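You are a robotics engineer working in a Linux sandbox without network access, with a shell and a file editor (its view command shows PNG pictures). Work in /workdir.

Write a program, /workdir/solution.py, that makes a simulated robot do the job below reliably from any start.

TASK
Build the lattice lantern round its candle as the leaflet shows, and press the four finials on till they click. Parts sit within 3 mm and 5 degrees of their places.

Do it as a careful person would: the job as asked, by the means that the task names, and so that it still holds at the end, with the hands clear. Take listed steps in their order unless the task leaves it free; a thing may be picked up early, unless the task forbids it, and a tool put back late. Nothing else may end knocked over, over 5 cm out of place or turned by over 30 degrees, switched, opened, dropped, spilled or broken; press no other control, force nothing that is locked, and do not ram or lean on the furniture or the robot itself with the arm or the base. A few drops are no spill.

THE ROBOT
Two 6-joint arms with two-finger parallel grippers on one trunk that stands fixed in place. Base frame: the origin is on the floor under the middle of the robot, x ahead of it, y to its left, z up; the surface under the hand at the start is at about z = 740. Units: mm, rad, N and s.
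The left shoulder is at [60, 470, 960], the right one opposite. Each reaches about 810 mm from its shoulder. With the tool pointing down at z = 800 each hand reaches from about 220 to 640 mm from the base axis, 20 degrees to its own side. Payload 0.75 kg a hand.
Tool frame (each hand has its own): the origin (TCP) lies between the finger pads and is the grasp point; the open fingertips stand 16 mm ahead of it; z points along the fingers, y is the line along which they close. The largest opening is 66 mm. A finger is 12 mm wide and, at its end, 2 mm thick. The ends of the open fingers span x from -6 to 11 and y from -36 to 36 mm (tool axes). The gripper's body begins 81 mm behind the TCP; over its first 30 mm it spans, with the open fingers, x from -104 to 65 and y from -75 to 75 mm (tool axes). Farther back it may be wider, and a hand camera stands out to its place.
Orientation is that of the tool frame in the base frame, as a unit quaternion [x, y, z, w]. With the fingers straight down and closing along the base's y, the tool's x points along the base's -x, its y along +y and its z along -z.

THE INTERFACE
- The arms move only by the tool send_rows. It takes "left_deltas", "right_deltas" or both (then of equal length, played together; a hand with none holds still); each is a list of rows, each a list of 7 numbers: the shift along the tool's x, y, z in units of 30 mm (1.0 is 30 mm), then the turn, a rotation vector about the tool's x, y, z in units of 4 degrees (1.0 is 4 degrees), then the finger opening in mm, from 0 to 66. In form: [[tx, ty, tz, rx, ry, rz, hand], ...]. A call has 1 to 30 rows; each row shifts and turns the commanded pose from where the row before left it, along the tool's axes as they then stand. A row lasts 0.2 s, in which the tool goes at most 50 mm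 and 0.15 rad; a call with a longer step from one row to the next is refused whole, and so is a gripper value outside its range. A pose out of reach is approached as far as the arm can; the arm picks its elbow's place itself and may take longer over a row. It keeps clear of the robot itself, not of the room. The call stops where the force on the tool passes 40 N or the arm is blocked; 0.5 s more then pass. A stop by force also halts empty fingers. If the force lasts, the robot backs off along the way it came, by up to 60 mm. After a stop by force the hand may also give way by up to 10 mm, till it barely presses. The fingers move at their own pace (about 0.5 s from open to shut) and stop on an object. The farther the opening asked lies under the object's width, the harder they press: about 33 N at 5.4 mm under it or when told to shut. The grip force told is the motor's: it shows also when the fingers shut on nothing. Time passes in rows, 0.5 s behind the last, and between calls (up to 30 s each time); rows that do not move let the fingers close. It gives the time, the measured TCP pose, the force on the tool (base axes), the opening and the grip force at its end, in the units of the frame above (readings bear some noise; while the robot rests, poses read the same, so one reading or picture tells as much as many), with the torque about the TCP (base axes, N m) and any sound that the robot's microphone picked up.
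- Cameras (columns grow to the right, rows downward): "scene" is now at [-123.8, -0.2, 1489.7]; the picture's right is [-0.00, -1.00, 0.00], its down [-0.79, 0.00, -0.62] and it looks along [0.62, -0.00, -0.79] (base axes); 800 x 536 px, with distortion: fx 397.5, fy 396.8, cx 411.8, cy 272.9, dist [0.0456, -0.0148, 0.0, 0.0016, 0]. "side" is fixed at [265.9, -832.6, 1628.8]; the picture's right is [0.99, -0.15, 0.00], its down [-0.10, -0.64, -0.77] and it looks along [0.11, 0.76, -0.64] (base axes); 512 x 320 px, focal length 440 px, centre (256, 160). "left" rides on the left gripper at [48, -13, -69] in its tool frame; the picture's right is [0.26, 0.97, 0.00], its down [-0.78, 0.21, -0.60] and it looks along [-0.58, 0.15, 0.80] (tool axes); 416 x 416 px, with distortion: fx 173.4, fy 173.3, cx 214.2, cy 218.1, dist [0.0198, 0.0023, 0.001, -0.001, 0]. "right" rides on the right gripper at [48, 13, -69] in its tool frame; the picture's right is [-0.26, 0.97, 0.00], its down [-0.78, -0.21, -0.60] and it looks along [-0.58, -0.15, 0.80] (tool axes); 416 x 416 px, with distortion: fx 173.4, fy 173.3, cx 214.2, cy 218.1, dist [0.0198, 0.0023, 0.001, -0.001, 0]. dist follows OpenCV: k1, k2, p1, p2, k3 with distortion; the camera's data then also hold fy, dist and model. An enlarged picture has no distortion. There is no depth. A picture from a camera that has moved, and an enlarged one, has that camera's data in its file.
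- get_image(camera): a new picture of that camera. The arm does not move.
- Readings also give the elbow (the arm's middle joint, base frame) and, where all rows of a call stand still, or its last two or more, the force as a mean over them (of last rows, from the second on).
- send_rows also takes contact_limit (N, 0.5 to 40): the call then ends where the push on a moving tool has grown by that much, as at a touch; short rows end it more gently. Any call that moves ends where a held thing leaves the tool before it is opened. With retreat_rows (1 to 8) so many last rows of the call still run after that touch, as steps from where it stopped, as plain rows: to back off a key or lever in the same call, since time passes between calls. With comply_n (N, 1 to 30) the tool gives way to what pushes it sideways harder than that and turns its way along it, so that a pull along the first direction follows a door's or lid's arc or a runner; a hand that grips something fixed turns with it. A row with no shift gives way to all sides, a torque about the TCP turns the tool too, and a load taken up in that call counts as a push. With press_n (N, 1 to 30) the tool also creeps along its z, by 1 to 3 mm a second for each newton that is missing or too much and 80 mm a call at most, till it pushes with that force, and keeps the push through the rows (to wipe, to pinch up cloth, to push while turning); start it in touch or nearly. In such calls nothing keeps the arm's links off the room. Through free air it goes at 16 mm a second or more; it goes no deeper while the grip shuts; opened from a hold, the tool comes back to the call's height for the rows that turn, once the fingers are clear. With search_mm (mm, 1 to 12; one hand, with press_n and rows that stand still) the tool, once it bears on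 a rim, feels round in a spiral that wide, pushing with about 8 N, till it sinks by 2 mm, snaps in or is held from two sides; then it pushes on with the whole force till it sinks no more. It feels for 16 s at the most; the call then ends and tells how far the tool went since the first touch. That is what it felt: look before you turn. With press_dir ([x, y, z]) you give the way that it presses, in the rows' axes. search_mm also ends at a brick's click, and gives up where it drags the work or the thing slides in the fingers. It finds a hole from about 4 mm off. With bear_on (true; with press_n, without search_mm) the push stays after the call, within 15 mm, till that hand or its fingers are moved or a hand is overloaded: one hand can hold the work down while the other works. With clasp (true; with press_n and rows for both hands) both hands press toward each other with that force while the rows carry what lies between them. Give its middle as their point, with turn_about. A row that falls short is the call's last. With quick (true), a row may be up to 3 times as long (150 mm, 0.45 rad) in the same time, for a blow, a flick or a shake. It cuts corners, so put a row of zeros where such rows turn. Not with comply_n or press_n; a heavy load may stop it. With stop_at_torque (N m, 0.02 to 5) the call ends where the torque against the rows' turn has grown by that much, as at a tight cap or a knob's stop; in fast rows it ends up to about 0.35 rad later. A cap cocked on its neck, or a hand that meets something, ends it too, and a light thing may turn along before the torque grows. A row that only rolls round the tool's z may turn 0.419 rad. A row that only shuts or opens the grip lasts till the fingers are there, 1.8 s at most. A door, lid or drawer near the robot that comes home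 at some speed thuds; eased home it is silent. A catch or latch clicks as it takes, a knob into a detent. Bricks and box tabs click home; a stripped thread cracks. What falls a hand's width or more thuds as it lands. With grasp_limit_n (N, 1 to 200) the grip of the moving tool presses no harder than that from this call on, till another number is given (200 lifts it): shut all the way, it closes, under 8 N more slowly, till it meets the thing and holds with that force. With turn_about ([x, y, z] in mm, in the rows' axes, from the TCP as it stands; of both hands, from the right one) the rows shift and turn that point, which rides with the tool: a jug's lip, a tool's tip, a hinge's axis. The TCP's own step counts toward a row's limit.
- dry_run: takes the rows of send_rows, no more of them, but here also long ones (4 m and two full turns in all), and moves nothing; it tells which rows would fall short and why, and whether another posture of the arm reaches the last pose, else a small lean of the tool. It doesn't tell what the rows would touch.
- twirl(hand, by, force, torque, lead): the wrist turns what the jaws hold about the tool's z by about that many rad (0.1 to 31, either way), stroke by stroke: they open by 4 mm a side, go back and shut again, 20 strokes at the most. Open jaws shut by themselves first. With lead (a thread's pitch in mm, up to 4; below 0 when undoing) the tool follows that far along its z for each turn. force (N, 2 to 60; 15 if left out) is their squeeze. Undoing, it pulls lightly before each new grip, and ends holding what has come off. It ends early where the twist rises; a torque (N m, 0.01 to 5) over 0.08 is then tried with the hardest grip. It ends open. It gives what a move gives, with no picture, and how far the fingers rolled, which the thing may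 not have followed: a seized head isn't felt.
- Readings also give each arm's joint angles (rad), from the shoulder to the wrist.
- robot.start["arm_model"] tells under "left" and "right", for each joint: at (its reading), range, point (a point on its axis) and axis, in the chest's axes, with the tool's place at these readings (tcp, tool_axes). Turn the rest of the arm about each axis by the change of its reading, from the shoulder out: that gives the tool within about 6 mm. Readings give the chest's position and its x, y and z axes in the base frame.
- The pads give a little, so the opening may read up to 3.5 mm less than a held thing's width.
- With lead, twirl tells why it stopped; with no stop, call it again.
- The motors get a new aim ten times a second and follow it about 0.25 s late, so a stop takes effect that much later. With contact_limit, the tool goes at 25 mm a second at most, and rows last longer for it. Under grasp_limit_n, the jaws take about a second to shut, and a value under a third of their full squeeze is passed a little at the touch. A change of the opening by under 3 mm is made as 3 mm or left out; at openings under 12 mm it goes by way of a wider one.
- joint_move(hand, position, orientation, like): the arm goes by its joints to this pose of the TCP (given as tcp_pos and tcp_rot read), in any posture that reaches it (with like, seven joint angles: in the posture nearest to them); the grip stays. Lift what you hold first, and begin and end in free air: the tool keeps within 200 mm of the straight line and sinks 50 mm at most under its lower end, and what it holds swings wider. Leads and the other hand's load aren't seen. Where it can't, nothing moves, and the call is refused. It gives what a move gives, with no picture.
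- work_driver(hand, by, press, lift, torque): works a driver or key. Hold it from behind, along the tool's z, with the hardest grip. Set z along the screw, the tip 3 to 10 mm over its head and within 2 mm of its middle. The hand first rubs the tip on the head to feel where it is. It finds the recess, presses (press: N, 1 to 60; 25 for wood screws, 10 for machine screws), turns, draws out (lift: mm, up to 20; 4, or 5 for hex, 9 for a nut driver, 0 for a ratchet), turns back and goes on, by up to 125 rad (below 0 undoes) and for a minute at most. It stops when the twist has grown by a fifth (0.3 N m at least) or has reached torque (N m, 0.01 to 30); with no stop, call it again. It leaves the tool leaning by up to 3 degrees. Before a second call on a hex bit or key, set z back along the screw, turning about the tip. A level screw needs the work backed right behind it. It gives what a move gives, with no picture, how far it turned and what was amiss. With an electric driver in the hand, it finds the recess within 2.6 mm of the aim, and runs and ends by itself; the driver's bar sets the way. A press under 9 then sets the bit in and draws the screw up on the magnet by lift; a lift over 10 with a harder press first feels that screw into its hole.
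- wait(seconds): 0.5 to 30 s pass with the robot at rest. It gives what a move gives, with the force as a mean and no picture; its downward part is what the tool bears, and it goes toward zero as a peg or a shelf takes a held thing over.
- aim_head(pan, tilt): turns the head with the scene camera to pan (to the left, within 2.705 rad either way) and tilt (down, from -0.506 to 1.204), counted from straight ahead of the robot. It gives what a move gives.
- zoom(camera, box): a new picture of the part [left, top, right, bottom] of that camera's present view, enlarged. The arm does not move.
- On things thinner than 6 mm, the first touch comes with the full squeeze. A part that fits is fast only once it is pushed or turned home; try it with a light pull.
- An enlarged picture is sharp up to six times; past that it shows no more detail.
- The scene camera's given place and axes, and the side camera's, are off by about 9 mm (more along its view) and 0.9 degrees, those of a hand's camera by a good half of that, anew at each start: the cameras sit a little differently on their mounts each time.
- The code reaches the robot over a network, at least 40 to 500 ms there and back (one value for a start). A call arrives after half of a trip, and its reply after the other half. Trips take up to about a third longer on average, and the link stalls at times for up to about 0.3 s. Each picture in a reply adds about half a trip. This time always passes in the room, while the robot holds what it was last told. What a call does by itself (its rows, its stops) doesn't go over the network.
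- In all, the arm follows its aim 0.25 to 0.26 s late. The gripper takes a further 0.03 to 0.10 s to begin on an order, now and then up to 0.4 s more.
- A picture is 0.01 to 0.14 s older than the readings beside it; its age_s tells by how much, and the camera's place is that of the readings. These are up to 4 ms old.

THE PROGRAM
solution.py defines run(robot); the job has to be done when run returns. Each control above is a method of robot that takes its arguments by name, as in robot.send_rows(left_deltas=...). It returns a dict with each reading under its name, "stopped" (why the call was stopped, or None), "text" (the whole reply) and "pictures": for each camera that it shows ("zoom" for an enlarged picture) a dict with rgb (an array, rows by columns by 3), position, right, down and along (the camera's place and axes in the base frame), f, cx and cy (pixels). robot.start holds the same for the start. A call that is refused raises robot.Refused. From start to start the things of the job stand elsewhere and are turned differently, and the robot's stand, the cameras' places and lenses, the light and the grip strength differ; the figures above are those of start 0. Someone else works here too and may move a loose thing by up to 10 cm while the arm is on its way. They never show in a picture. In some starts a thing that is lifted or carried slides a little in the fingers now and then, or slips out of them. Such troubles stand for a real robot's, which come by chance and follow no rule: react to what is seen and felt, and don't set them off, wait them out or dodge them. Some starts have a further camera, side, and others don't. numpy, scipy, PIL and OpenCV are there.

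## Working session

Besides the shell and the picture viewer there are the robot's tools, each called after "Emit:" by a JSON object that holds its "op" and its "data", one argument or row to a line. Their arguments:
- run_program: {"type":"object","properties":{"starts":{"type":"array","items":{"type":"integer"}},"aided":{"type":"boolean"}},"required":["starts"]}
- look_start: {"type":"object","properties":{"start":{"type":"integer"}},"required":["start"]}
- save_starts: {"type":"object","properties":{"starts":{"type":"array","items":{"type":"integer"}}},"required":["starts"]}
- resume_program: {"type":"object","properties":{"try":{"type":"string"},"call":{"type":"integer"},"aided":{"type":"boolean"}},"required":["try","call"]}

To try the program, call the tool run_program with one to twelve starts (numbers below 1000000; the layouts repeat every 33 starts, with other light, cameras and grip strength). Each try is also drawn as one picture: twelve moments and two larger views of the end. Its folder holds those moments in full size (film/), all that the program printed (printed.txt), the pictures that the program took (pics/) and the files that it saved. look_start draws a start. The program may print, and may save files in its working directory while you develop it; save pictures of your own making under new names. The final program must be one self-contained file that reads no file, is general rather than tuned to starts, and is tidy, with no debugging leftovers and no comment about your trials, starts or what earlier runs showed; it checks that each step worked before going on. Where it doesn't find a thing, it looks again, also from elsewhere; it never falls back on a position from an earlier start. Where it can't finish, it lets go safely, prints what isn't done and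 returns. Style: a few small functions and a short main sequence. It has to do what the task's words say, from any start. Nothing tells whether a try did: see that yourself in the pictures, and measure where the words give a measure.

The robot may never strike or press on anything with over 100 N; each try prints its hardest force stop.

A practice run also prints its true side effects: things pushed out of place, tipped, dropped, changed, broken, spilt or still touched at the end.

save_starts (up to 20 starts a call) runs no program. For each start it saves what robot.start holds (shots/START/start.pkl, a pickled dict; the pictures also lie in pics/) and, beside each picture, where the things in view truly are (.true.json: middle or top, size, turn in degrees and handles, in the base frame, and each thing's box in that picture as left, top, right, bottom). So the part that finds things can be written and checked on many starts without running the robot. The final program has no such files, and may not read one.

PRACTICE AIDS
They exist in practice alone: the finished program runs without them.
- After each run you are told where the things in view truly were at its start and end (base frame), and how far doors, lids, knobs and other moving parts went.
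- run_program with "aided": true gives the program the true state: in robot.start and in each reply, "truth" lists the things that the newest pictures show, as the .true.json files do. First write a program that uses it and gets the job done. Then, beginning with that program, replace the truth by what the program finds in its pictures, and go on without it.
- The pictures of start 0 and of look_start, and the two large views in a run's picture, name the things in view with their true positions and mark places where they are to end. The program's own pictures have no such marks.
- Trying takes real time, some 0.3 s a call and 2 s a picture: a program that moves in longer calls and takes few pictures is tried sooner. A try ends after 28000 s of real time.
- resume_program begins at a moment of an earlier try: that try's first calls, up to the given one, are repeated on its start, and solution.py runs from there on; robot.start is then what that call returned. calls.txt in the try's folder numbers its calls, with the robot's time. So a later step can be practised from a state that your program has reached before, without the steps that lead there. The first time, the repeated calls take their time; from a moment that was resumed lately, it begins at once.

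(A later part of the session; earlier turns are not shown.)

```bash
cd /workdir; sed -n 1,420p solution.py
```

```text
"""Builds the lattice lantern in the leaflet's order: base, socket, candle, posts, panes, crown, finials, grille.

The parts are found by matching their shapes to the head camera's pictures, and each arm's errors are learnt with
its own camera. One hand puts a part in while the other one's camera watches. The table is surveyed anew after
every move, and what did not work is tried again. Lengths are in mm, angles in rad, poses are 4 x 4 matrices.
"""
import contextlib
import copy
import functools
import itertools
import re

import cv2
import numpy as np
from scipy.optimize import linear_sum_assignment
from scipy.spatial import ConvexHull
from scipy.spatial.transform import Rotation

TABLE = 740.0
DEG = np.pi / 180
QUARTER = np.pi / 2


# ---------------------------------------------------------------- poses

def pose(place=(0, 0, 0), axes=np.eye(3)):
    m = np.eye(4)
    m[:3, :3], m[:3, 3] = axes, place
    return m


def shift(x=0.0, y=0.0, z=0.0):
    return pose((x, y, z))


def turn(axis, angle):
    """Turn about "x", "y" or "z"; an array of angles gives an array of poses."""
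    i, j = {"x": (1, 2), "y": (2, 0), "z": (0, 1)}[axis]
    m = np.tile(np.eye(4), np.shape(angle) + (1, 1))
    m[..., i, i] = m[..., j, j] = np.cos(angle)
    m[..., j, i] = np.sin(angle)
    m[..., i, j] = -np.sin(angle)
    return m


inv = np.linalg.inv


def apply(m, points):
    return np.asarray(points) @ np.swapaxes(m[..., :3, :3], -1, -2) + (
        m[:3, 3] if m.ndim == 2 else m[..., None, :3, 3])


def from_twist(twist):
    return pose(twist[:3], Rotation.from_rotvec(twist[3:]).as_matrix())


def to_twist(m):
    return np.r_[m[:3, 3], Rotation.from_matrix(m[:3, :3]).as_rotvec()]


def carried(a, b):
    """The matrix that turns a twist about pose a into the same move about pose b."""
    m = inv(b) @ a
    return np.block([[m[:3, :3], np.cross(m[:3, 3], m[:3, :3].T).T], [np.zeros((3, 3)), m[:3, :3]]])


def apart(a, b):
    """Distance and angle between two poses."""
    twist = to_twist(inv(a) @ b)
    return np.linalg.norm(twist[:3]), np.linalg.norm(twist[3:])


def heading(m):
    return np.arctan2(m[1, 0], m[0, 0])


def spread(*values):
    """Uncertainty of a pose from three values in mm and three in degrees."""
    return np.array(values) * [1, 1, 1, DEG, DEG, DEG]


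# ---------------------------------------------------------------- shapes of the things

CORNERS = [(-1, -1), (1, -1), (1, 1), (-1, 1)]


class Shape:
    """Edges and coloured spots to be matched in pictures, and convex solids that hide and obstruct."""

    def __init__(self, name=""):
        self.name = name
        self.points, self.tangents = np.zeros((0, 3)), np.zeros((0, 3))
        self.profiles, self.solids, self.hulls, self.spots = [], [], [], []

    def paint(self, colour, *points):
        self.spots += [(colour, point) for point in points]
        return self

    def unpainted(self):
        bare = copy.copy(self)
        bare.spots = []
        return bare

    def add(self, points, tangents):
        self.points = np.vstack([self.points, points])
        self.tangents = np.vstack([self.tangents, tangents])
        return self

    def line(self, a, b, step=6.0):
        way = np.subtract(b, a, dtype=float)
        length = np.linalg.norm(way)
        n = max(2, round(length / step))
        return self.add(a + np.outer(np.arange(1, n + 1) / (n + 1), way), np.tile(way / length, (n, 1)))

    def loop(self, corners, step=6.0):
        for a, b in zip(corners, corners[1:] + corners[:1]):
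            self.line(a, b, step)
        return self

    def square(self, half, z, at=(0, 0), step=6.0):
        hx, hy = np.broadcast_to(half, 2)
        return self.loop([(at[0] + a * hx, at[1] + b * hy, z) for a, b in CORNERS], step)

    def arc(self, radius, z, angles, at=(0, 0)):
        c, s = np.cos(angles), np.sin(angles)
        return self.add(np.c_[at[0] + radius * c, at[1] + radius * s, z + 0 * c], np.c_[-s, c, 0 * c])

    def circle(self, radius, z, at=(0, 0), n=24):
        return self.arc(radius, z, np.arange(n) * 2 * np.pi / n, at)

    def solid(self, corners):
        self.solids.append(np.unique(np.round(ConvexHull(corners).equations, 4), axis=0))
        self.hulls.append(np.array(corners, float))
        return self

    def block(self, half, z0, z1, at=(0, 0), step=None):
        """A box; with a step, its edges are matched too."""
        hx, hy = np.broadcast_to(half, 2)
        corners = [(at[0] + a * hx, at[1] + b * hy) for a, b in CORNERS]
        if step:
            self.square(half, z0, at, step).square(half, z1, at, step)
            for corner in corners:
                self.line((*corner, z0), (*corner, z1), step)
        return self.solid([(*corner, z) for corner in corners for z in (z0, z1)])

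    def turned(self, *profile):
        """A convex body round the z axis, from (radius, z) pairs."""
        self.profiles.append(profile)
        around = np.arange(16) * np.pi / 8
        return self.solid([(r * np.cos(a), r * np.sin(a), z) for r, z in profile for a in around])

    def outline(self, eye):
        """Edge points and their directions, with the contours of round bodies as seen from the eye."""
        seen, bearing = Shape().add(self.points, self.tangents), np.arctan2(eye[1], eye[0])
        for profile, side in itertools.product(self.profiles, (-1, 1)):
            before = None
            for (r0, z0), (r1, z1) in zip(profile, profile[1:]):
                cosine = (r0 + (r1 - r0) * (eye[2] - z0) / (z1 - z0)) / (np.hypot(*eye[:2]) + 1e-9)
                a = bearing + side * np.arccos(np.clip(cosine, -1, 1))
                if abs(cosine) < 0.98:
                    seen.line((r0 * np.cos(a), r0 * np.sin(a), z0), (r1 * np.cos(a), r1 * np.sin(a), z1), 2.5)
                if before is not None:
                    seen.arc(r0, z0, np.linspace(before, a, int(r0 * abs(a - before) / 2.5) + 2)[1:-1])
                before = a
        return seen.points, seen.tangents

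    def hides(self, eye, points):
        hidden = np.zeros(len(points), bool)
        for planes in self.solids:
            rate = (points - eye) @ planes[:, :3].T
            meet = -(planes[:, :3] @ eye + planes[:, 3] + 0.15) / np.where(abs(rate) < 1e-9, 1e-9, rate)
            enter, leave = np.where(rate < 0, meet, 0).max(1), np.where(rate >= 0, meet, 1).min(1)
            hidden |= np.maximum(enter, 0) < np.minimum(leave, 1)
        return hidden

    def distance(self, points):
        """From the boxes round the solids to each point; below zero inside."""
        gaps = [np.maximum(hull.min(0) - points, points - hull.max(0)) for hull in self.hulls]
        return np.min([np.linalg.norm(np.maximum(g, 0), axis=-1) + np.minimum(g.max(-1), 0) for g in gaps], 0)


def base_shape():
    shape = Shape("base").block(75, 0, 22, step=8).turned((29, 22), (29, 28)).circle(24.5, 28).circle(29, 28)
    for a, b in CORNERS:
        shape.square(6.2, 22, (54 * a, 54 * b), 3).paint("walnut", (30 * a, 55 * b, 22), (55 * a, 30 * b, 22))
    return shape.paint("walnut", (0, 0, 22))


def post_shape():
    """The origin is under the shaft; the grooves face +x and +y."""
    shape = Shape("post").block(10, 0, 130).block(5.9, -15, 0, step=3).square(10, 0, step=4)
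    shape.turned((4, 130), (4, 153.4), (2.4, 155)).circle(2.4, 155, n=8)
    section = [(-10, -10), (10, -10), (10, -3), (5, -3), (5, 3), (10, 3),
               (10, 10), (3, 10), (3, 5), (-3, 5), (-3, 10), (-10, 10)]
    for corner in section:
        if 5 not in corner:
            shape.line((*corner, 0), (*corner, 130), 10)
    shape.loop([(*corner, 130) for corner in section], 4)
    return shape.paint("walnut", (0, 0, 115), (0, 0, 70), (0, 0, 25)).paint("maple", (0, 0, 147))


def pane_shape():
    shape = Shape("pane").block((48.5, 2.5), 0, 129, step=8)
    for y in (-2.5, 2.5):
        shape.loop([(-38.8, y, 8.7), (38.8, y, 8.7), (38.8, y, 120.3), (-38.8, y, 120.3)], 10)
        for flank in (-1.25, 1.25):
            for x in (-19.5, 0, 19.5):
                shape.add([(x + flank, y, z) for z in (20, 58, 77, 112)], [(0, 0, 1)] * 4)
            for z in (30.7, 45.8, 89.8, 103.8):
                shape.add([(x, y, z + flank) for x in (-30, -10, 10, 30)], [(1, 0, 0)] * 4)
    return shape.paint("maple", (-30, 0, 125), (30, 0, 125), (-44, 0, 95), (44, 0, 95))


def crown_shape():
    shape = Shape("crown")
    for (a, b), z in itertools.product(CORNERS, (0, 14)):
        shape.circle(4.4, z, (54 * a, 54 * b), 10).line((70 * a, 70 * b, z / 2), (70 * a, 70 * b, 7 + z / 2))
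        shape.paint("walnut", (54 * a, 30 * b, 14) if z else (30 * a, 54 * b, 14))
    for side, z in ((-53, 0), (53, 14)):
        shape.block((17, 70), 0, 14, (side, 0)).block((70, 17), 0, 14, (0, side))
        shape.square(70, z, step=8).square(36, z, step=8)
    return shape


def grille_shape():
    shape = Shape("grille").block(42, 6, 11, step=6).block(35.5, 0, 6)
    shape.turned((7, 11), (10, 24), (10, 32), (7, 35)).circle(7, 35, n=12)
    for a, b in itertools.product((-21, 0, 21), repeat=2):
        if a or b:
            shape.square(7, 11, (a, b), 5).paint("cherry", (a * 5 / 3, b * 5 / 3, 11))
    return shape


def hand_shape(opening):
    shape = Shape("hand")
    for side in (-1, 1):
        shape.solid([(x, side * (opening / 2 + y), z) for z, xs, ys in
                     ((16, (-4, 6), (0, 2)), (-24, (-17, 18), (3, 18)), (-38, (-22, 23), (4, 21)),
                      (-54, (-16, 16), (5, 21))) for x in xs for y in ys])
    shape.block((22, 68), -82, -54).block(32, -135, -82).block(30, -230, -135)
    return shape.block((30, 22), -125, -82, (-76, 0))


BASE, POST, PANE, CROWN, GRILLE = base_shape(), post_shape(), pane_shape(), crown_shape(), grille_shape()
SOCKET = (Shape("socket").turned((24, 0), (24, 22)).circle(24, 0).circle(24, 22).circle(20.5, 22)
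          .paint("brass", *[(22 * a, b, 11) for a in (-1, 1) for b in (-8, 0, 8)]))
CANDLE = (Shape("candle").turned((18.5, 0), (18.5, 48.5)).circle(18.5, 0, n=16).circle(17, 50, n=32)
          .turned((2, 50), (4.1, 57), (1, 68)).paint("flame", (0, 0, 57), (0, 0, 59), (0, 0, 61))
          .paint("wax", (0, 0, 20), (0, 12, 45), (0, -12, 45)))
FINIAL = (Shape("finial").turned((9, 0), (9, 17), (6, 21.5), (1, 25)).circle(9, 0, n=16).circle(4.5, 0, n=10)
          .paint("maple", (0, 0, 11), (0, 0, 17), *[(3.5 * a, 3.5 * b, 9) for a, b in CORNERS]))
POST_RACK = (Shape("post rack").block((105.5, 17.3), 0, 20, (84, 0), 10)
             .paint("pine", (-17, 0, 20), (-21, 0, 10)))
PANE_RACK = (Shape("pane rack").block((102, 58.2), 0, 36, (81, 0), 10)
             .paint("pine", (-14, 0, 36), (-21, -40, 18), (-21, 40, 18)))
LEAFLET = Shape("leaflet").square((201, 157), 0, (0, 157), 12).block((206, 162), -100, 0, (0, 157))
RACKS = {POST: (POST_RACK, [shift(56 * k, 0, 20) @ turn("z", -QUARTER) for k in range(4)]),
         PANE: (PANE_RACK, [shift(54 * k, 0, 6) @ turn("z", -QUARTER) for k in range(4)])}

# Each part's places in the frame of the base.
ROUND = turn("z", np.arange(24) * 15 * DEG)
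SQUARE = turn("z", np.arange(4) * QUARTER)
SEATS = {SOCKET: [shift(z=22)],
         CANDLE: [shift(z=26)],
         POST: list(SQUARE @ shift(-54, -54, 22)),
         PANE: list(SQUARE @ shift(0, -54, 22)),
         CROWN: [shift(z=152)],
         FINIAL: list(SQUARE @ shift(-54, -54, 166)),
         GRILLE: [shift(z=160)]}


# ---------------------------------------------------------------- matching shapes to pictures

def in_sight(eye, points, placed):
    """Which of the points none of the placed things, a list of (shape, pose), hides from the eye."""
    clear = np.ones(len(points), bool)
    for shape, where in placed:
        if clear.any():
            back = inv(where)
            clear[clear] = ~shape.hides(apply(back, eye), apply(back, points[clear]))
    return clear


def edges_in_sight(eye, shape, where, cover, wanted=None):
    points, tangents = shape.outline(apply(inv(where), eye))
    points, tangents = apply(where, points), tangents @ where[:3, :3].T
    keep = wanted(points) if wanted else np.ones(len(points), bool)
    keep[keep] = in_sight(eye, points[keep], [(shape, where), *cover])
    return points[keep], tangents[keep]


class View:
    """An enlarged picture, and the pose of the camera that took it."""

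    def __init__(self, picture):
        self.image = cv2.GaussianBlur(np.float32(picture["rgb"]), (0, 0), 0.8)
        self.focal, self.centre = picture["f"], np.array([picture["cx"], picture["cy"]], float)
        axes = np.array([picture["right"], picture["down"], picture["along"]]).T
        self.pose = pose(picture["position"], Rotation.from_matrix(axes).as_matrix())

    def project(self, points):
        local = apply(inv(self.pose), points)
        return local[..., :2] / np.maximum(local[..., 2:], 1) * self.focal + self.centre

    def frames(self, points):
        pixels = self.project(points)
        inside = ((pixels > 4) & (pixels < np.array(self.image.shape[1::-1]) - 5)).all(1)
        return inside & (apply(inv(self.pose), points)[:, 2] > 8)

    def edges(self, shape, where, cover):
        """The edge points of a shape that show in the picture, and their directions."""
        return edges_in_sight(self.pose[:3, 3], shape, where, cover, self.frames)

    def across(self, points, tangents, reach):
        """Contrast along the normal of each edge point, and how its pixel moves that way per mm."""
        pixels = self.project(points)
        along = self.project(points + 0.01 * tangents) - pixels
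        along /= np.linalg.norm(along, axis=1, keepdims=True) + 1e-12
        normal = along[:, ::-1] * [1, -1]
        rate = np.stack([((self.project(points + 0.01 * e) - pixels) * normal).sum(1) * 100
                         for e in np.eye(3)], 1)
        line = pixels[:, None] + np.arange(-reach - 1, reach + 2)[:, None] * normal[:, None]
        colour = np.mean([cv2.remap(self.image, np.float32(line + k * along[:, None]), None, cv2.INTER_LINEAR,
                                    borderMode=cv2.BORDER_REPLICATE) for k in (-2, 0, 2)], 0)
        change = np.linalg.norm(colour[:, 2:] - colour[:, :-2], axis=2) / 2
        return change / (cv2.blur(colour.mean(2), (9, 1))[:, 1:-1] + 40), rate


def coarse_step(contrast, rates, sigma):
    """The twist within about two sigma that lays most edge points on edges, by annealed sampling."""
    rng = np.random.default_rng(0)
    reach, contrast = contrast.shape[1] // 2, contrast / (contrast + 0.12)
    tried = np.vstack([np.zeros(6), rng.normal(size=(3000, 6)) * sigma])
    blur = 0.24 * np.median(np.linalg.norm(rates * sigma, axis=1))
    while True:
        width = max(blur, 0.7)
        ridge = (cv2.GaussianBlur(contrast, (0, 1), width, sigmaY=0.01)
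                 - 0.7 * cv2.GaussianBlur(contrast, (0, 1), 3 * width, sigmaY=0.01))
        columns = np.clip(np.rint(tried @ rates.T).astype(int) + reach, 0, 2 * reach)
        score = ridge[np.arange(len(ridge)), columns].mean(1) * (1 - 0.015 * ((tried / sigma) ** 2).sum(1))
        best = tried[np.argsort(-score)[:60]]
        if blur <= 0.7:
            return best[0]
        scatter = inv(rates.T @ rates * 4 / len(rates) / width ** 2 + np.diag(4 / sigma ** 2))
        tried = np.vstack([best, np.repeat(best, 14, 0) + rng.normal(size=(840, 6)) @ np.linalg.cholesky(scatter).T])
        blur *= 0.62


def nearest_edges(contrast, width):
    """For each edge point: the offset of the likeliest edge in pixels, and a weight for it."""
    reach, inner = contrast.shape[1] // 2, contrast[:, 1:-1]
    merit = ((inner >= contrast[:, :-2]) & (inner > contrast[:, 2:])) * inner / (inner + 0.12)
    merit = merit * np.exp(-0.5 * (np.arange(1 - reach, reach) / (width + 1)) ** 2)
    column = merit.argmax(1) + 1
    a, b, c = (contrast[np.arange(len(contrast)), column + k] for k in (-1, 0, 1))
    offset = column - reach + np.clip(0.5 * (a - c) / np.minimum(a - 2 * b + c, -1e-9), -0.5, 0.5)
    return offset, (merit.max(1) > 0) * b ** 2 / (b ** 2 + 0.04 ** 2) / (1 + (offset / width) ** 2) ** 2


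def match(views, body, pivot, sigma, cover=()):
    """Moves a rigid body, a list of (shape, pose), onto the edges in the views.

    Sigma is its uncertainty about the pivot. Returns the move, the share of its edges that were
    found, and the information that the views give about a twist of the moved pivot."""
    def measure(twist, reach):
        frame = pivot @ from_twist(twist)
        placed = [(shape, frame @ inv(pivot) @ where) for shape, where in body]
        contrasts, rates = [np.zeros((0, 2 * reach + 1), np.float32)], [np.zeros((0, 6))]
        for view, (i, part) in itertools.product(views, enumerate(placed)):
            points, tangents = view.edges(*part, [*placed[:i], *placed[i + 1:], *cover])
            if len(points):
                contrast, rate = view.across(points, tangents, reach)
                rate = rate @ pivot[:3, :3]
                contrasts.append(contrast)
                rates.append(np.c_[rate, np.cross((points - frame[:3, 3]) @ pivot[:3, :3], rate)])
        return np.vstack(contrasts), np.vstack(rates)

    twist, reach = np.zeros(6), 2
    for stage, size in enumerate((0, 1, 1 / 3, 3, 2, 1.5, 1.2, 1.2)):
        contrast, rates = measure(twist, reach)
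        if len(rates) < 8:
            return np.eye(4), 0.0, np.zeros((6, 6))
        if stage == 0:
            expected = len(rates)
            reach = int(np.clip(2.5 * np.percentile(np.linalg.norm(rates * sigma, axis=1), 90), 7, 90))
        elif stage < 3:
            twist = twist + coarse_step(contrast, rates, sigma * size)
            reach = max(reach // 3, 7) if stage == 1 else 7
        else:
            offset, weight = nearest_edges(contrast, size)
            information = rates.T @ (rates * weight[:, None]) / 4
            twist = twist + np.linalg.solve(information + np.diag(sigma ** -2),
                                            rates.T @ (weight * offset) / 4 - twist / sigma ** 2)
    return pivot @ from_twist(twist) @ inv(pivot), weight.sum() / max(len(weight), expected), information


def evidence(fit):
    """Rates one of several guesses at a pose: by how many edges were found, and how few were not."""
    return fit[1] * fit[2][:3, :3].trace()


SLIGHT = spread(1.2, 1.2, 1.2, 0.5, 1, 0.5)


def refine(view, body, pivot, sigma, cover):
    """Matches a body to a view: by a small move, unless one of up to about two sigma fits clearly better."""
    near, far = (match([view], body, pivot, doubt, cover) for doubt in (np.minimum(sigma, SLIGHT), sigma + SLIGHT / 3))
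    return far if far[1] > near[1] + 0.04 else near


# ---------------------------------------------------------------- searching the table

# Middle and width of each colour's redness, yellowness and lightness, against the table top.
COLOURS = {"walnut": ((0.185, 0.13, -0.95), (0.06, 0.08, 0.55)),
           "cherry": ((0.22, 0.15, -0.25), (0.05, 0.06, 0.30)),
           "maple": ((0.16, 0.23, -0.40), (0.055, 0.075, 0.60)),
           "pine": ((0.135, 0.32, -0.50), (0.05, 0.07, 0.75)),
           "brass": ((0.14, 0.62, -0.60), (0.13, 0.42, 0.95)),
           "flame": ((0.20, 0.38, -0.50), (0.08, 0.15, 0.40)),
```

```bash
cd /workdir; sed -n 420,800p solution.py
```

```text
           "flame": ((0.20, 0.38, -0.50), (0.08, 0.15, 0.40)),
           "wax": ((0.02, 0.05, -0.05), (0.06, 0.10, 0.55)),
           "table": ((-0.01, 0.0, -0.10), (0.06, 0.07, 0.60))}
CELL = 3.0
GRID = np.stack(np.meshgrid(np.arange(220, 790, CELL), np.arange(-540, 570, CELL), [0.0], indexing="ij"), -1)[:, :, 0]


def sample(view, image, points):
    pixels = np.float32(view.project(points).reshape(-1, 2))
    values = [cv2.remap(image, chunk[None], None, cv2.INTER_LINEAR)[0]
              for chunk in np.array_split(pixels, len(pixels) // 30000 + 1)]
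    return np.concatenate(values).reshape(np.shape(points)[:-1] + image.shape[2:])


def silhouettes(view, placed, grown=0.0):
    mask = np.zeros(view.image.shape[:2], np.uint8)
    for shape, where in placed:
        for hull in shape.hulls:
            cv2.fillConvexPoly(mask, cv2.convexHull(np.int32(np.rint(view.project(apply(where, hull))))), 1)
    return cv2.distanceTransform(1 - mask, cv2.DIST_L2, 3) <= grown


def table_white(view):
    seen = sample(view, view.image, GRID.reshape(-1, 3) + [0, 0, TABLE])
    grey = seen[np.ptp(seen, axis=1) < 0.2 * seen.max(1)]
    return np.median(grey[grey[:, 1] > 0.6 * np.percentile(grey[:, 1], 90)], 0)


def colour_map(view, colour):
    """How well each pixel fits a colour."""
    red, green, blue = np.log((view.image + 8) / (table_white(view) + 8)).transpose(2, 0, 1)
    mean, width = np.float32(COLOURS[colour])
    shade = 1 - 0.6 * np.minimum(green, 0)
    misfit = np.square((np.dstack([(red - green) / shade, (green - blue) / shade, green]) - mean) / width)
    return np.float32(np.exp(-0.5 * np.square(misfit).sum(2)))


def edge_maps(view):
    """How strong an edge lies near each pixel, for eight directions of its course."""
    dx, dy = (cv2.Sobel(view.image, -1, k, 1 - k) / 8 for k in (1, 0))
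    xx, xy, yy = (dx * dx).sum(2), (dx * dy).sum(2), (dy * dy).sum(2)
    light = cv2.blur(view.image.mean(2), (7, 7)) + 40
    maps = []
    for angle in np.arange(8) * np.pi / 8:
        c, s = float(np.cos(angle)), float(np.sin(angle))
        along = np.maximum(c * c * xx + 2 * c * s * xy + s * s * yy, 0)
        strength = np.maximum(np.sqrt(abs(xx + yy - along)) - np.sqrt(along), 0) / light
        maps.append(cv2.blur(cv2.dilate(strength / (strength + 0.05), np.ones((3, 3))), (3, 3)))
    return maps


def likeness(view, body, known):
    """How well the colours of a body show at its spots, and not round about it."""
    spots = [(colour, apply(where, spot)) for shape, where in body for colour, spot in shape.spots]
    if not spots:
        return 1.0
    maps = {colour: colour_map(view, colour) for colour in dict(spots)}
    free = ~silhouettes(view, known, 1)
    scale = view.focal / np.linalg.norm(spots[0][1] - view.pose[:3, 3])
    around = silhouettes(view, body, 9 * scale) & ~silhouettes(view, body, 3 * scale) & free
    inside = np.mean([sample(view, maps[colour], spot) for colour, spot in spots])
    return inside * (1 - maps[spots[0][0]][around].sum() / (around.sum() + 1))


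def likely_places(view, body, rests, known, cells):
    """Where on the table a body may be, likeliest first; for each place its likeliest resting poses."""
    explained = silhouettes(view, known, 1)
    colours = {colour: np.where(explained, np.float32(0.3), colour_map(view, colour))
               for colour in {colour for shape, _ in body for colour, _ in shape.spots}}
    edges = [np.where(explained, np.float32(0.3), strength) for strength in edge_maps(view)]
    scores = np.zeros((len(rests), len(cells)))
    for rest, score in zip(rests, scores):
        spots = [(colours[name], apply(rest @ where, spot)) for shape, where in body for name, spot in shape.spots]
        left, missing = np.arange(len(cells)), np.zeros(len(cells))
        for fits, spot in spots:
            if len(left):
                missing[left] += (1 - sample(view, fits, cells[left] + spot)) / len(spots)
                left = left[missing[left] < 0.48]
        if len(left):
            middle = cells[left[missing[left].argmin()]]
            placed = [(shape, shift(*middle) @ rest @ where) for shape, where in body]
            points, tangents = map(np.vstack, zip(*[edges_in_sight(view.pose[:3, 3], *part, placed)
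                                                    for part in placed]))
            course = view.project(points + tangents) - view.project(points)
            bins = np.rint(np.arctan2(course[:, 1], course[:, 0]) * 8 / np.pi).astype(int) % 8
            picked = np.unique(np.linspace(0, len(points) - 1, 70).astype(int))
            score[left] = (1 - missing[left]) * np.mean(
                [sample(view, edges[bins[i]], cells[left] + points[i] - middle) for i in picked], 0)
    best = scores.max(0)
    while best.max() > 0.18:
        distance = np.linalg.norm(cells - cells[best.argmax()], axis=1)
        near = np.flatnonzero(distance < 8)
        yield [shift(*cells[near[scores[k, near].argmax()]]) @ rests[k]
               for k in np.argsort(-scores[:, near].max(1))[:6] if scores[k, near].max() > 0]
        best[distance < 17] = 0


# ---------------------------------------------------------------- what is on the bench

class Trouble(Exception):
    """A step did not work out."""


class Stuck(Trouble):
    """A part has gone most of the way into its place, and is best let go of there."""


def resting(count, span, *attitudes):
    """Poses on the table at the origin: each attitude at so many headings."""
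    return [shift(z=TABLE) @ turn("z", span * k / count) @ attitude
            for attitude in attitudes or [np.eye(4)] for k in range(count)]


def lying(radius, length):
    return shift(z=radius) @ turn("y", QUARTER) @ shift(z=-length / 2)


UPRIGHT = resting(1, 0)
FALLEN_POST = [lying(10, 130) @ roll for roll in SQUARE]
# How the parts may lie on the table: as they are laid out, and after a fall.
RESTS = {CROWN: [resting(18, QUARTER, shift(z=6))],
         GRILLE: [resting(12, QUARTER)],
         SOCKET: [UPRIGHT],
         CANDLE: [UPRIGHT, resting(24, 4 * QUARTER, lying(18.5, 50))],
         FINIAL: [resting(24, 4 * QUARTER, lying(9, 25)), UPRIGHT],
         POST: [resting(48, 4 * QUARTER, *FALLEN_POST)],
         PANE: [resting(48, 4 * QUARTER, lying(2.5, 129) @ SQUARE[1])]}
PUT_DOWN = {GRILLE: UPRIGHT, SOCKET: UPRIGHT, CANDLE: UPRIGHT, CROWN: resting(3, QUARTER),
            FINIAL: UPRIGHT + resting(8, 4 * QUARTER, lying(9, 25))}
ON_TABLE, PROPPED = spread(3, 3, 1, 0.6, 0.6, 5), spread(3, 3, 4, 3, 3, 3)  # the crown lies on laths
IN_SEAT = spread(1, 1, 7, 2, 2, 1.5)
FOUND, FAINT = 0.42, 0.25  # the share of its edges that has to show of a thing sought, and of one just put there


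def corners_of(placed):
    return np.vstack([apply(where, hull) for shape, where in placed for hull in shape.hulls])


def middle_of(placed):
    corners = corners_of(placed)
    return (corners.min(0) + corners.max(0)) / 2


def moved(move, placed):
    return [(shape, move @ where) for shape, where in placed]


class Thing:
    def __init__(self, shape, where, state="loose"):
        self.shape, self.pose, self.state = shape, where, state  # fixed, racked, loose, held, put or built
        self.clicked, self.presses = False, 0


class Bench:
    """The things on the table, in the frame of the head camera, levelled to the table top."""

    def __init__(self, robot, pan, tilt):
        self.robot, self.things, self.cells = robot, [], GRID.reshape(-1, 3)
        robot.aim_head(pan=pan, tilt=tilt)
        self.wide = View(robot.get_image(camera="scene")["pictures"]["scene"])
        self.find_fixtures()
        self.survey()

    def all(self, *kinds):
        """The things that have one of these shapes or states."""
        return [thing for thing in self.things if thing.shape in kinds or thing.state in kinds]

    def placed(self, *left_out):
        return [(thing.shape, thing.pose) for thing in self.things
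                if thing not in left_out and thing.state not in ("held", *left_out)]

    def free_seats(self, shape):
        built = [thing.pose for thing in self.all(shape) if thing.state == "built"]
        return [seat for seat in self.base.pose @ np.array(SEATS[shape])
                if all(apart(seat, where)[0] > 20 for where in built)]

    def slots(self, shape):
        """The ways in which a part can stand in its rack."""
        rack, slots = RACKS.get(shape, (None, []))
        return [self.all(rack)[0].pose @ slot @ twist for slot in slots for twist in SQUARE[:4 if shape is POST else 1]]

    def shows(self, points, *left_out):
        """Which of these points no thing hides from the head camera."""
        return in_sight(self.wide.pose[:3, 3], points, self.placed(*left_out))

    def view(self, points, margin=10):
        """The head camera's picture of these points."""
        pixels = self.wide.project(points)
        size = np.array(self.wide.image.shape[1::-1])
        half = size * np.clip(((np.ptp(pixels, axis=0) / 2 + margin) / size).max(), 1 / 12, 1 / 2)
        middle = np.clip((pixels.min(0) + pixels.max(0)) / 2, half, size - half)
        box = [int(v) for v in (*(middle - half), *(middle + half))]
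        view = View(self.robot.zoom(camera="scene", box=box)["pictures"]["zoom"])
        view.pose = self.wide.pose
        return view

    def overview(self):
        return self.view(self.cells + [0, 0, TABLE], 4)

    def search(self, eye, overview, body, rests, sigma, known):
        """The pose of a body that an overview shows and a closer picture by the same eye bears out, or None."""
        for poses in itertools.islice(likely_places(overview, body, rests, known, self.cells), 4):
            view = eye.view(corners_of(moved(poses[0], body)))
            pivot = pose(middle_of(moved(poses[0], body)), overview.pose[:3, :3] if sigma[2] > 9 else np.eye(3))
            fits = [(*match([view], moved(where, body), pivot, sigma, known), where) for where in poses]
            move, quality, _, where = max(fits, key=evidence)
            colours = likeness(view, moved(move @ where, body), known)
            if quality > FOUND and colours > 0.58:
                return move @ where
        return None

    def level(self, overview, standing):
        """Corrects the camera's height and tilt so that these things stand flat on the table."""
        places = np.array([thing.pose[:3, 3] for thing in standing])
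        middle = self.wide.pose[:3, 3]
        weight, pull = inv(np.diag([15.0, DEG, DEG]) ** 2), np.zeros(3)
        for thing, place in zip(standing, places):
            x, y, _ = place - middle
            effect = np.array([[1, y, -x], [0, 1, 0], [0, 0, 1]])
            trust = effect.T @ np.diag([0.7, 0.2 * DEG, 0.2 * DEG] ** np.array(-2.0))
            weight += trust @ effect
            pull += trust @ [TABLE - place[2], thing.pose[1, 2], -thing.pose[0, 2]]
        move = pose(middle) @ from_twist(np.r_[0, 0, np.linalg.solve(weight, pull), 0]) @ pose(-middle)
        self.wide.pose = overview.pose = move @ self.wide.pose
        for thing in self.things:
            thing.pose = move @ thing.pose

    def find_fixtures(self):
        """Finds the racks with their parts, the base, the table's edges and the leaflet."""
        overview, standing = self.overview(), []
        racks = [(rack, [(part, slot) for slot in slots], UPRIGHT) for part, (rack, slots) in RACKS.items()]
        for shape, parts, rests in [*racks, (BASE, [], resting(18, QUARTER))]:
            where = self.search(self, overview, [(shape, np.eye(4)), *parts], rests, spread(3, 3, 15, 1, 1, 2),
                                self.placed())
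            if where is None:
                raise Trouble(f"the {shape.name} was not found")
            standing.append(Thing(shape, where, "fixed" if parts else "built"))
            self.things += [standing[-1]] + [Thing(part, where @ slot, "racked") for part, slot in parts]
            self.level(overview, standing)
        self.base = standing[-1]
        self.find_edges(overview)
        self.find_leaflet()

    def find_edges(self, overview):
        """The table's near and side edges, from the bare top in front of the racks."""
        bare = sample(overview, colour_map(overview, "table"), GRID + [0, 0, TABLE]) > 0.5
        x, y = GRID[:, 0, 0], GRID[0, :, 1]
        racks = np.array([rack.pose[:2, 3] for rack in self.all(POST_RACK, PANE_RACK)])
        between = (y > racks[:, 1].min()) & (y < racks[:, 1].max())
        rows = np.flatnonzero((bare[:, between].mean(1) < 0.3) & (x < racks[:, 0].min() - 30))
        front = x[rows.max() + 1] if len(rows) else x[0]
        off = bare[(x > front) & (x < front + 200)].mean(0) < 0.12
        right = np.max(y, where=off & (y < racks[:, 1].min() - 90), initial=y[0])
        left = np.min(y, where=off & (y > racks[:, 1].max() + 90), initial=y[-1])
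        self.low, self.high = np.array([front, right]), np.array([racks[:, 0].max() + 300, left])
        self.cells = self.cells[((self.cells[:, :2] > self.low - 9) & (self.cells[:, :2] < self.high + 30)).all(1)]

    def find_leaflet(self):
        behind = self.cells[self.cells[:, 0] > self.high[0] - 80]
        view = self.view(np.vstack([behind + [0, 0, TABLE], behind + [80, 0, TABLE + 310]]))
        rests = [shift(z=TABLE) @ turn("z", angle * DEG - QUARTER) @ turn("x", 75 * DEG) for angle in range(-12, 13, 3)]
        for poses in likely_places(view, [(LEAFLET, np.eye(4))], rests, self.placed(), behind):
            move, _, _ = match([view], [(LEAFLET, poses[0])], pose(poses[0][:3, 3]), ON_TABLE, self.placed())
            self.leaflet = move @ poses[0]
            return
        raise Trouble("the leaflet was not found")

    def refit(self, things, sigma, view=None, enough=FOUND):
        """The move that lays these things onto a picture, by default a close one; None if they are not there."""
        body, known = [(thing.shape, thing.pose) for thing in things], self.placed(*things)
        view = view or self.view(corners_of(body))
        move, quality, _ = refine(view, body, pose(middle_of(body)), sigma, known)
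        return move if quality > enough else None

    def follow_lantern(self, overview):
        """Measures where the lantern stands, and searches for it if it has been moved."""
        built, sigma = self.all("built"), spread(3, 3, 0.3, 0.1, 0.1, 3)
        move = self.refit(built, sigma)
        if move is None:
            body = [(thing.shape.unpainted(), inv(self.base.pose) @ thing.pose) for thing in built]
            rests = resting(20, QUARTER, turn("z", heading(self.base.pose) - QUARTER / 2))
            where = self.search(self, overview, body, rests, sigma, self.placed("built", "put", "loose"))
            if where is None:
                raise Trouble("the lantern was not found")
            move = where @ inv(self.base.pose)
        for thing in built + [thing for thing in self.all("put") if self.seats(thing)]:
            thing.pose = move @ thing.pose

    def seats(self, thing):
        """Whether a part sits upright at one of the free seats."""
        return thing.pose[2, 2] > np.cos(4 * DEG) and any(
            apart(seat, thing.pose)[0] < 2.6 for seat in self.free_seats(thing.shape))

    def survey(self, doubtful=()):
        """Checks where everything is, and searches for what is gone or has not been seen yet."""
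        overview = self.overview()
        self.follow_lantern(overview)
        for thing in list(self.things):
            in_view = self.shows(apply(thing.pose, thing.shape.points), thing).mean() > 0.3
            if thing.state == "built" and thing in doubtful and in_view and thing is not self.base:
                if self.refit([thing], SLIGHT / 2, enough=FAINT) is None:
                    thing.state = "put"
            if thing.state == "put" or thing.state in ("loose", "racked") and in_view:
                self.check(thing, overview)
        self.search_missing(self, overview)
        self.map_bare_table(overview)

    def map_bare_table(self, overview):
        """Notes how far each cell of the table is from anything that is neither table top nor a known thing."""
        plain = np.maximum(colour_map(overview, "table"), silhouettes(overview, self.placed(), 4))
        bare = np.uint8(sample(overview, plain, GRID + [0, 0, TABLE]) > 0.2)
        self.room = CELL * cv2.distanceTransform(cv2.medianBlur(bare, 3), cv2.DIST_L2, 3)

    def check(self, thing, overview):
        """Follows a thing that has shifted, counts one as built that sits right, and forgets one that is gone."""
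        if thing.state != "put":
            move = self.refit([thing], ON_TABLE, overview)
            if move is not None and apart(thing.pose, move @ thing.pose)[0] < 3:
                return
        seated = self.seats(thing)
        sigma = IN_SEAT if seated else PROPPED if thing.shape is CROWN else ON_TABLE
        move = self.refit([thing], sigma, enough=FAINT if seated and thing.shape is FINIAL else FOUND)
        if move is None:
            self.things.remove(thing)
        elif seated and (move @ thing.pose - thing.pose)[2, 3] < 3.5 and move[2, 2] > np.cos(4 * DEG):
            thing.state = "built"
        else:
            thing.pose, thing.state = move @ thing.pose, "loose"
            for slot, twin in itertools.product(self.slots(thing.shape), SQUARE[::2 if thing.shape is PANE else 4]):
                distance, angle = apart(slot @ twin, thing.pose)
                if distance < 5 and angle < 8 * DEG:
                    thing.pose, thing.state = slot, "racked"

    def search_missing(self, eye, overview, cover=()):
        for shape, choices in RESTS.items():
            for rests in choices:
                while len(self.all(shape)) < len(SEATS[shape]):
                    where = self.search(eye, overview, [(shape, np.eye(4))], rests,
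                                        PROPPED if shape is CROWN else ON_TABLE, [*self.placed(), *cover])
                    if where is None:
                        break
                    self.things.append(Thing(shape, where))


# ---------------------------------------------------------------- an arm

UPPER_ARM, FOREARM, HAND = np.array([59.55, 0, 300]), 300.0, 199.8
LOWEST = np.array([-2.0, -1.7, 0.52, -2.6, 0.15, -2.95])  # the joint ranges in which the arm moves well
HIGHEST = np.array([2.0, 1.19, 2.9, 2.6, 2.1, 2.95])
LEVERS = np.array([550, 550, 400, 250, 300, 100])  # about how far a joint moves a held part, per rad
PLAY = np.array([5, 13, 6.5, 3, 2, 5]) * 1e-3  # about how far friction leaves a joint behind its aim
SCATTER = np.array([1, 2, 4, 2.3, 4, 2.3]) * 1e-3  # how closely a joint comes to rest there
FOREARM_SHAPE = Shape().block(38, -30, FOREARM)
STIFFNESS = np.array([110, 330, 330, 55, 105, 25]) * 1e3  # N mm per rad


def hand_spheres(opening, sign):
    """Spheres (x, y, z, radius) that cover the hand, in its own frame."""
    spheres = []
    for z, side in itertools.product((15, 12, 8, 3, -4, -12, -21, -31, -41, -50), (-1, 1)):
        radius = min(1 + 0.165 * (16 - z), 8.5)
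        half = min(5 + 0.33 * (16 - z), 22) - radius
        spheres += [(1 + x, side * (opening / 2 + 0.085 * (16 - z) + radius), z, radius) for x in (-half, 0, half)]
    spheres += [(x, y, -68, 14) for x in (-9, 9) for y in range(-56, 57, 14)]
    spheres += [(x, y, z, 20) for x in (-8, 8) for y in (-18, 18) for z in (-92, -115)]
    spheres += [(x, y, -104, 21) for x in (-45, -68, -86) for y in (-7, 7)]
    spheres += [(49, 13 * sign, -68, 14), (30, 13 * sign, -68, 8)]
    return np.array(spheres + [(0, 0, z, 34) for z in (-145, -170, -200)])


class Arm:
    """Kinematics with what has been learnt of this arm's errors, and moves that allow for its friction."""

    def __init__(self, robot, side):
        self.robot, self.side, self.sign = robot, side, -1 if side == "left" else 1
        self.shoulder = np.array([60.0, -470.0 * self.sign, 960.0])
        self.errors = np.zeros(15)  # of the joints' zeros, the shoulder's place and the camera's mount
        self.read(robot.start)
        self.lens = View(robot.start["pictures"][side])
        self.mount = inv(self.nominal(self.q)) @ self.lens.pose
        self.opening = min(self.width, 66.0)
```

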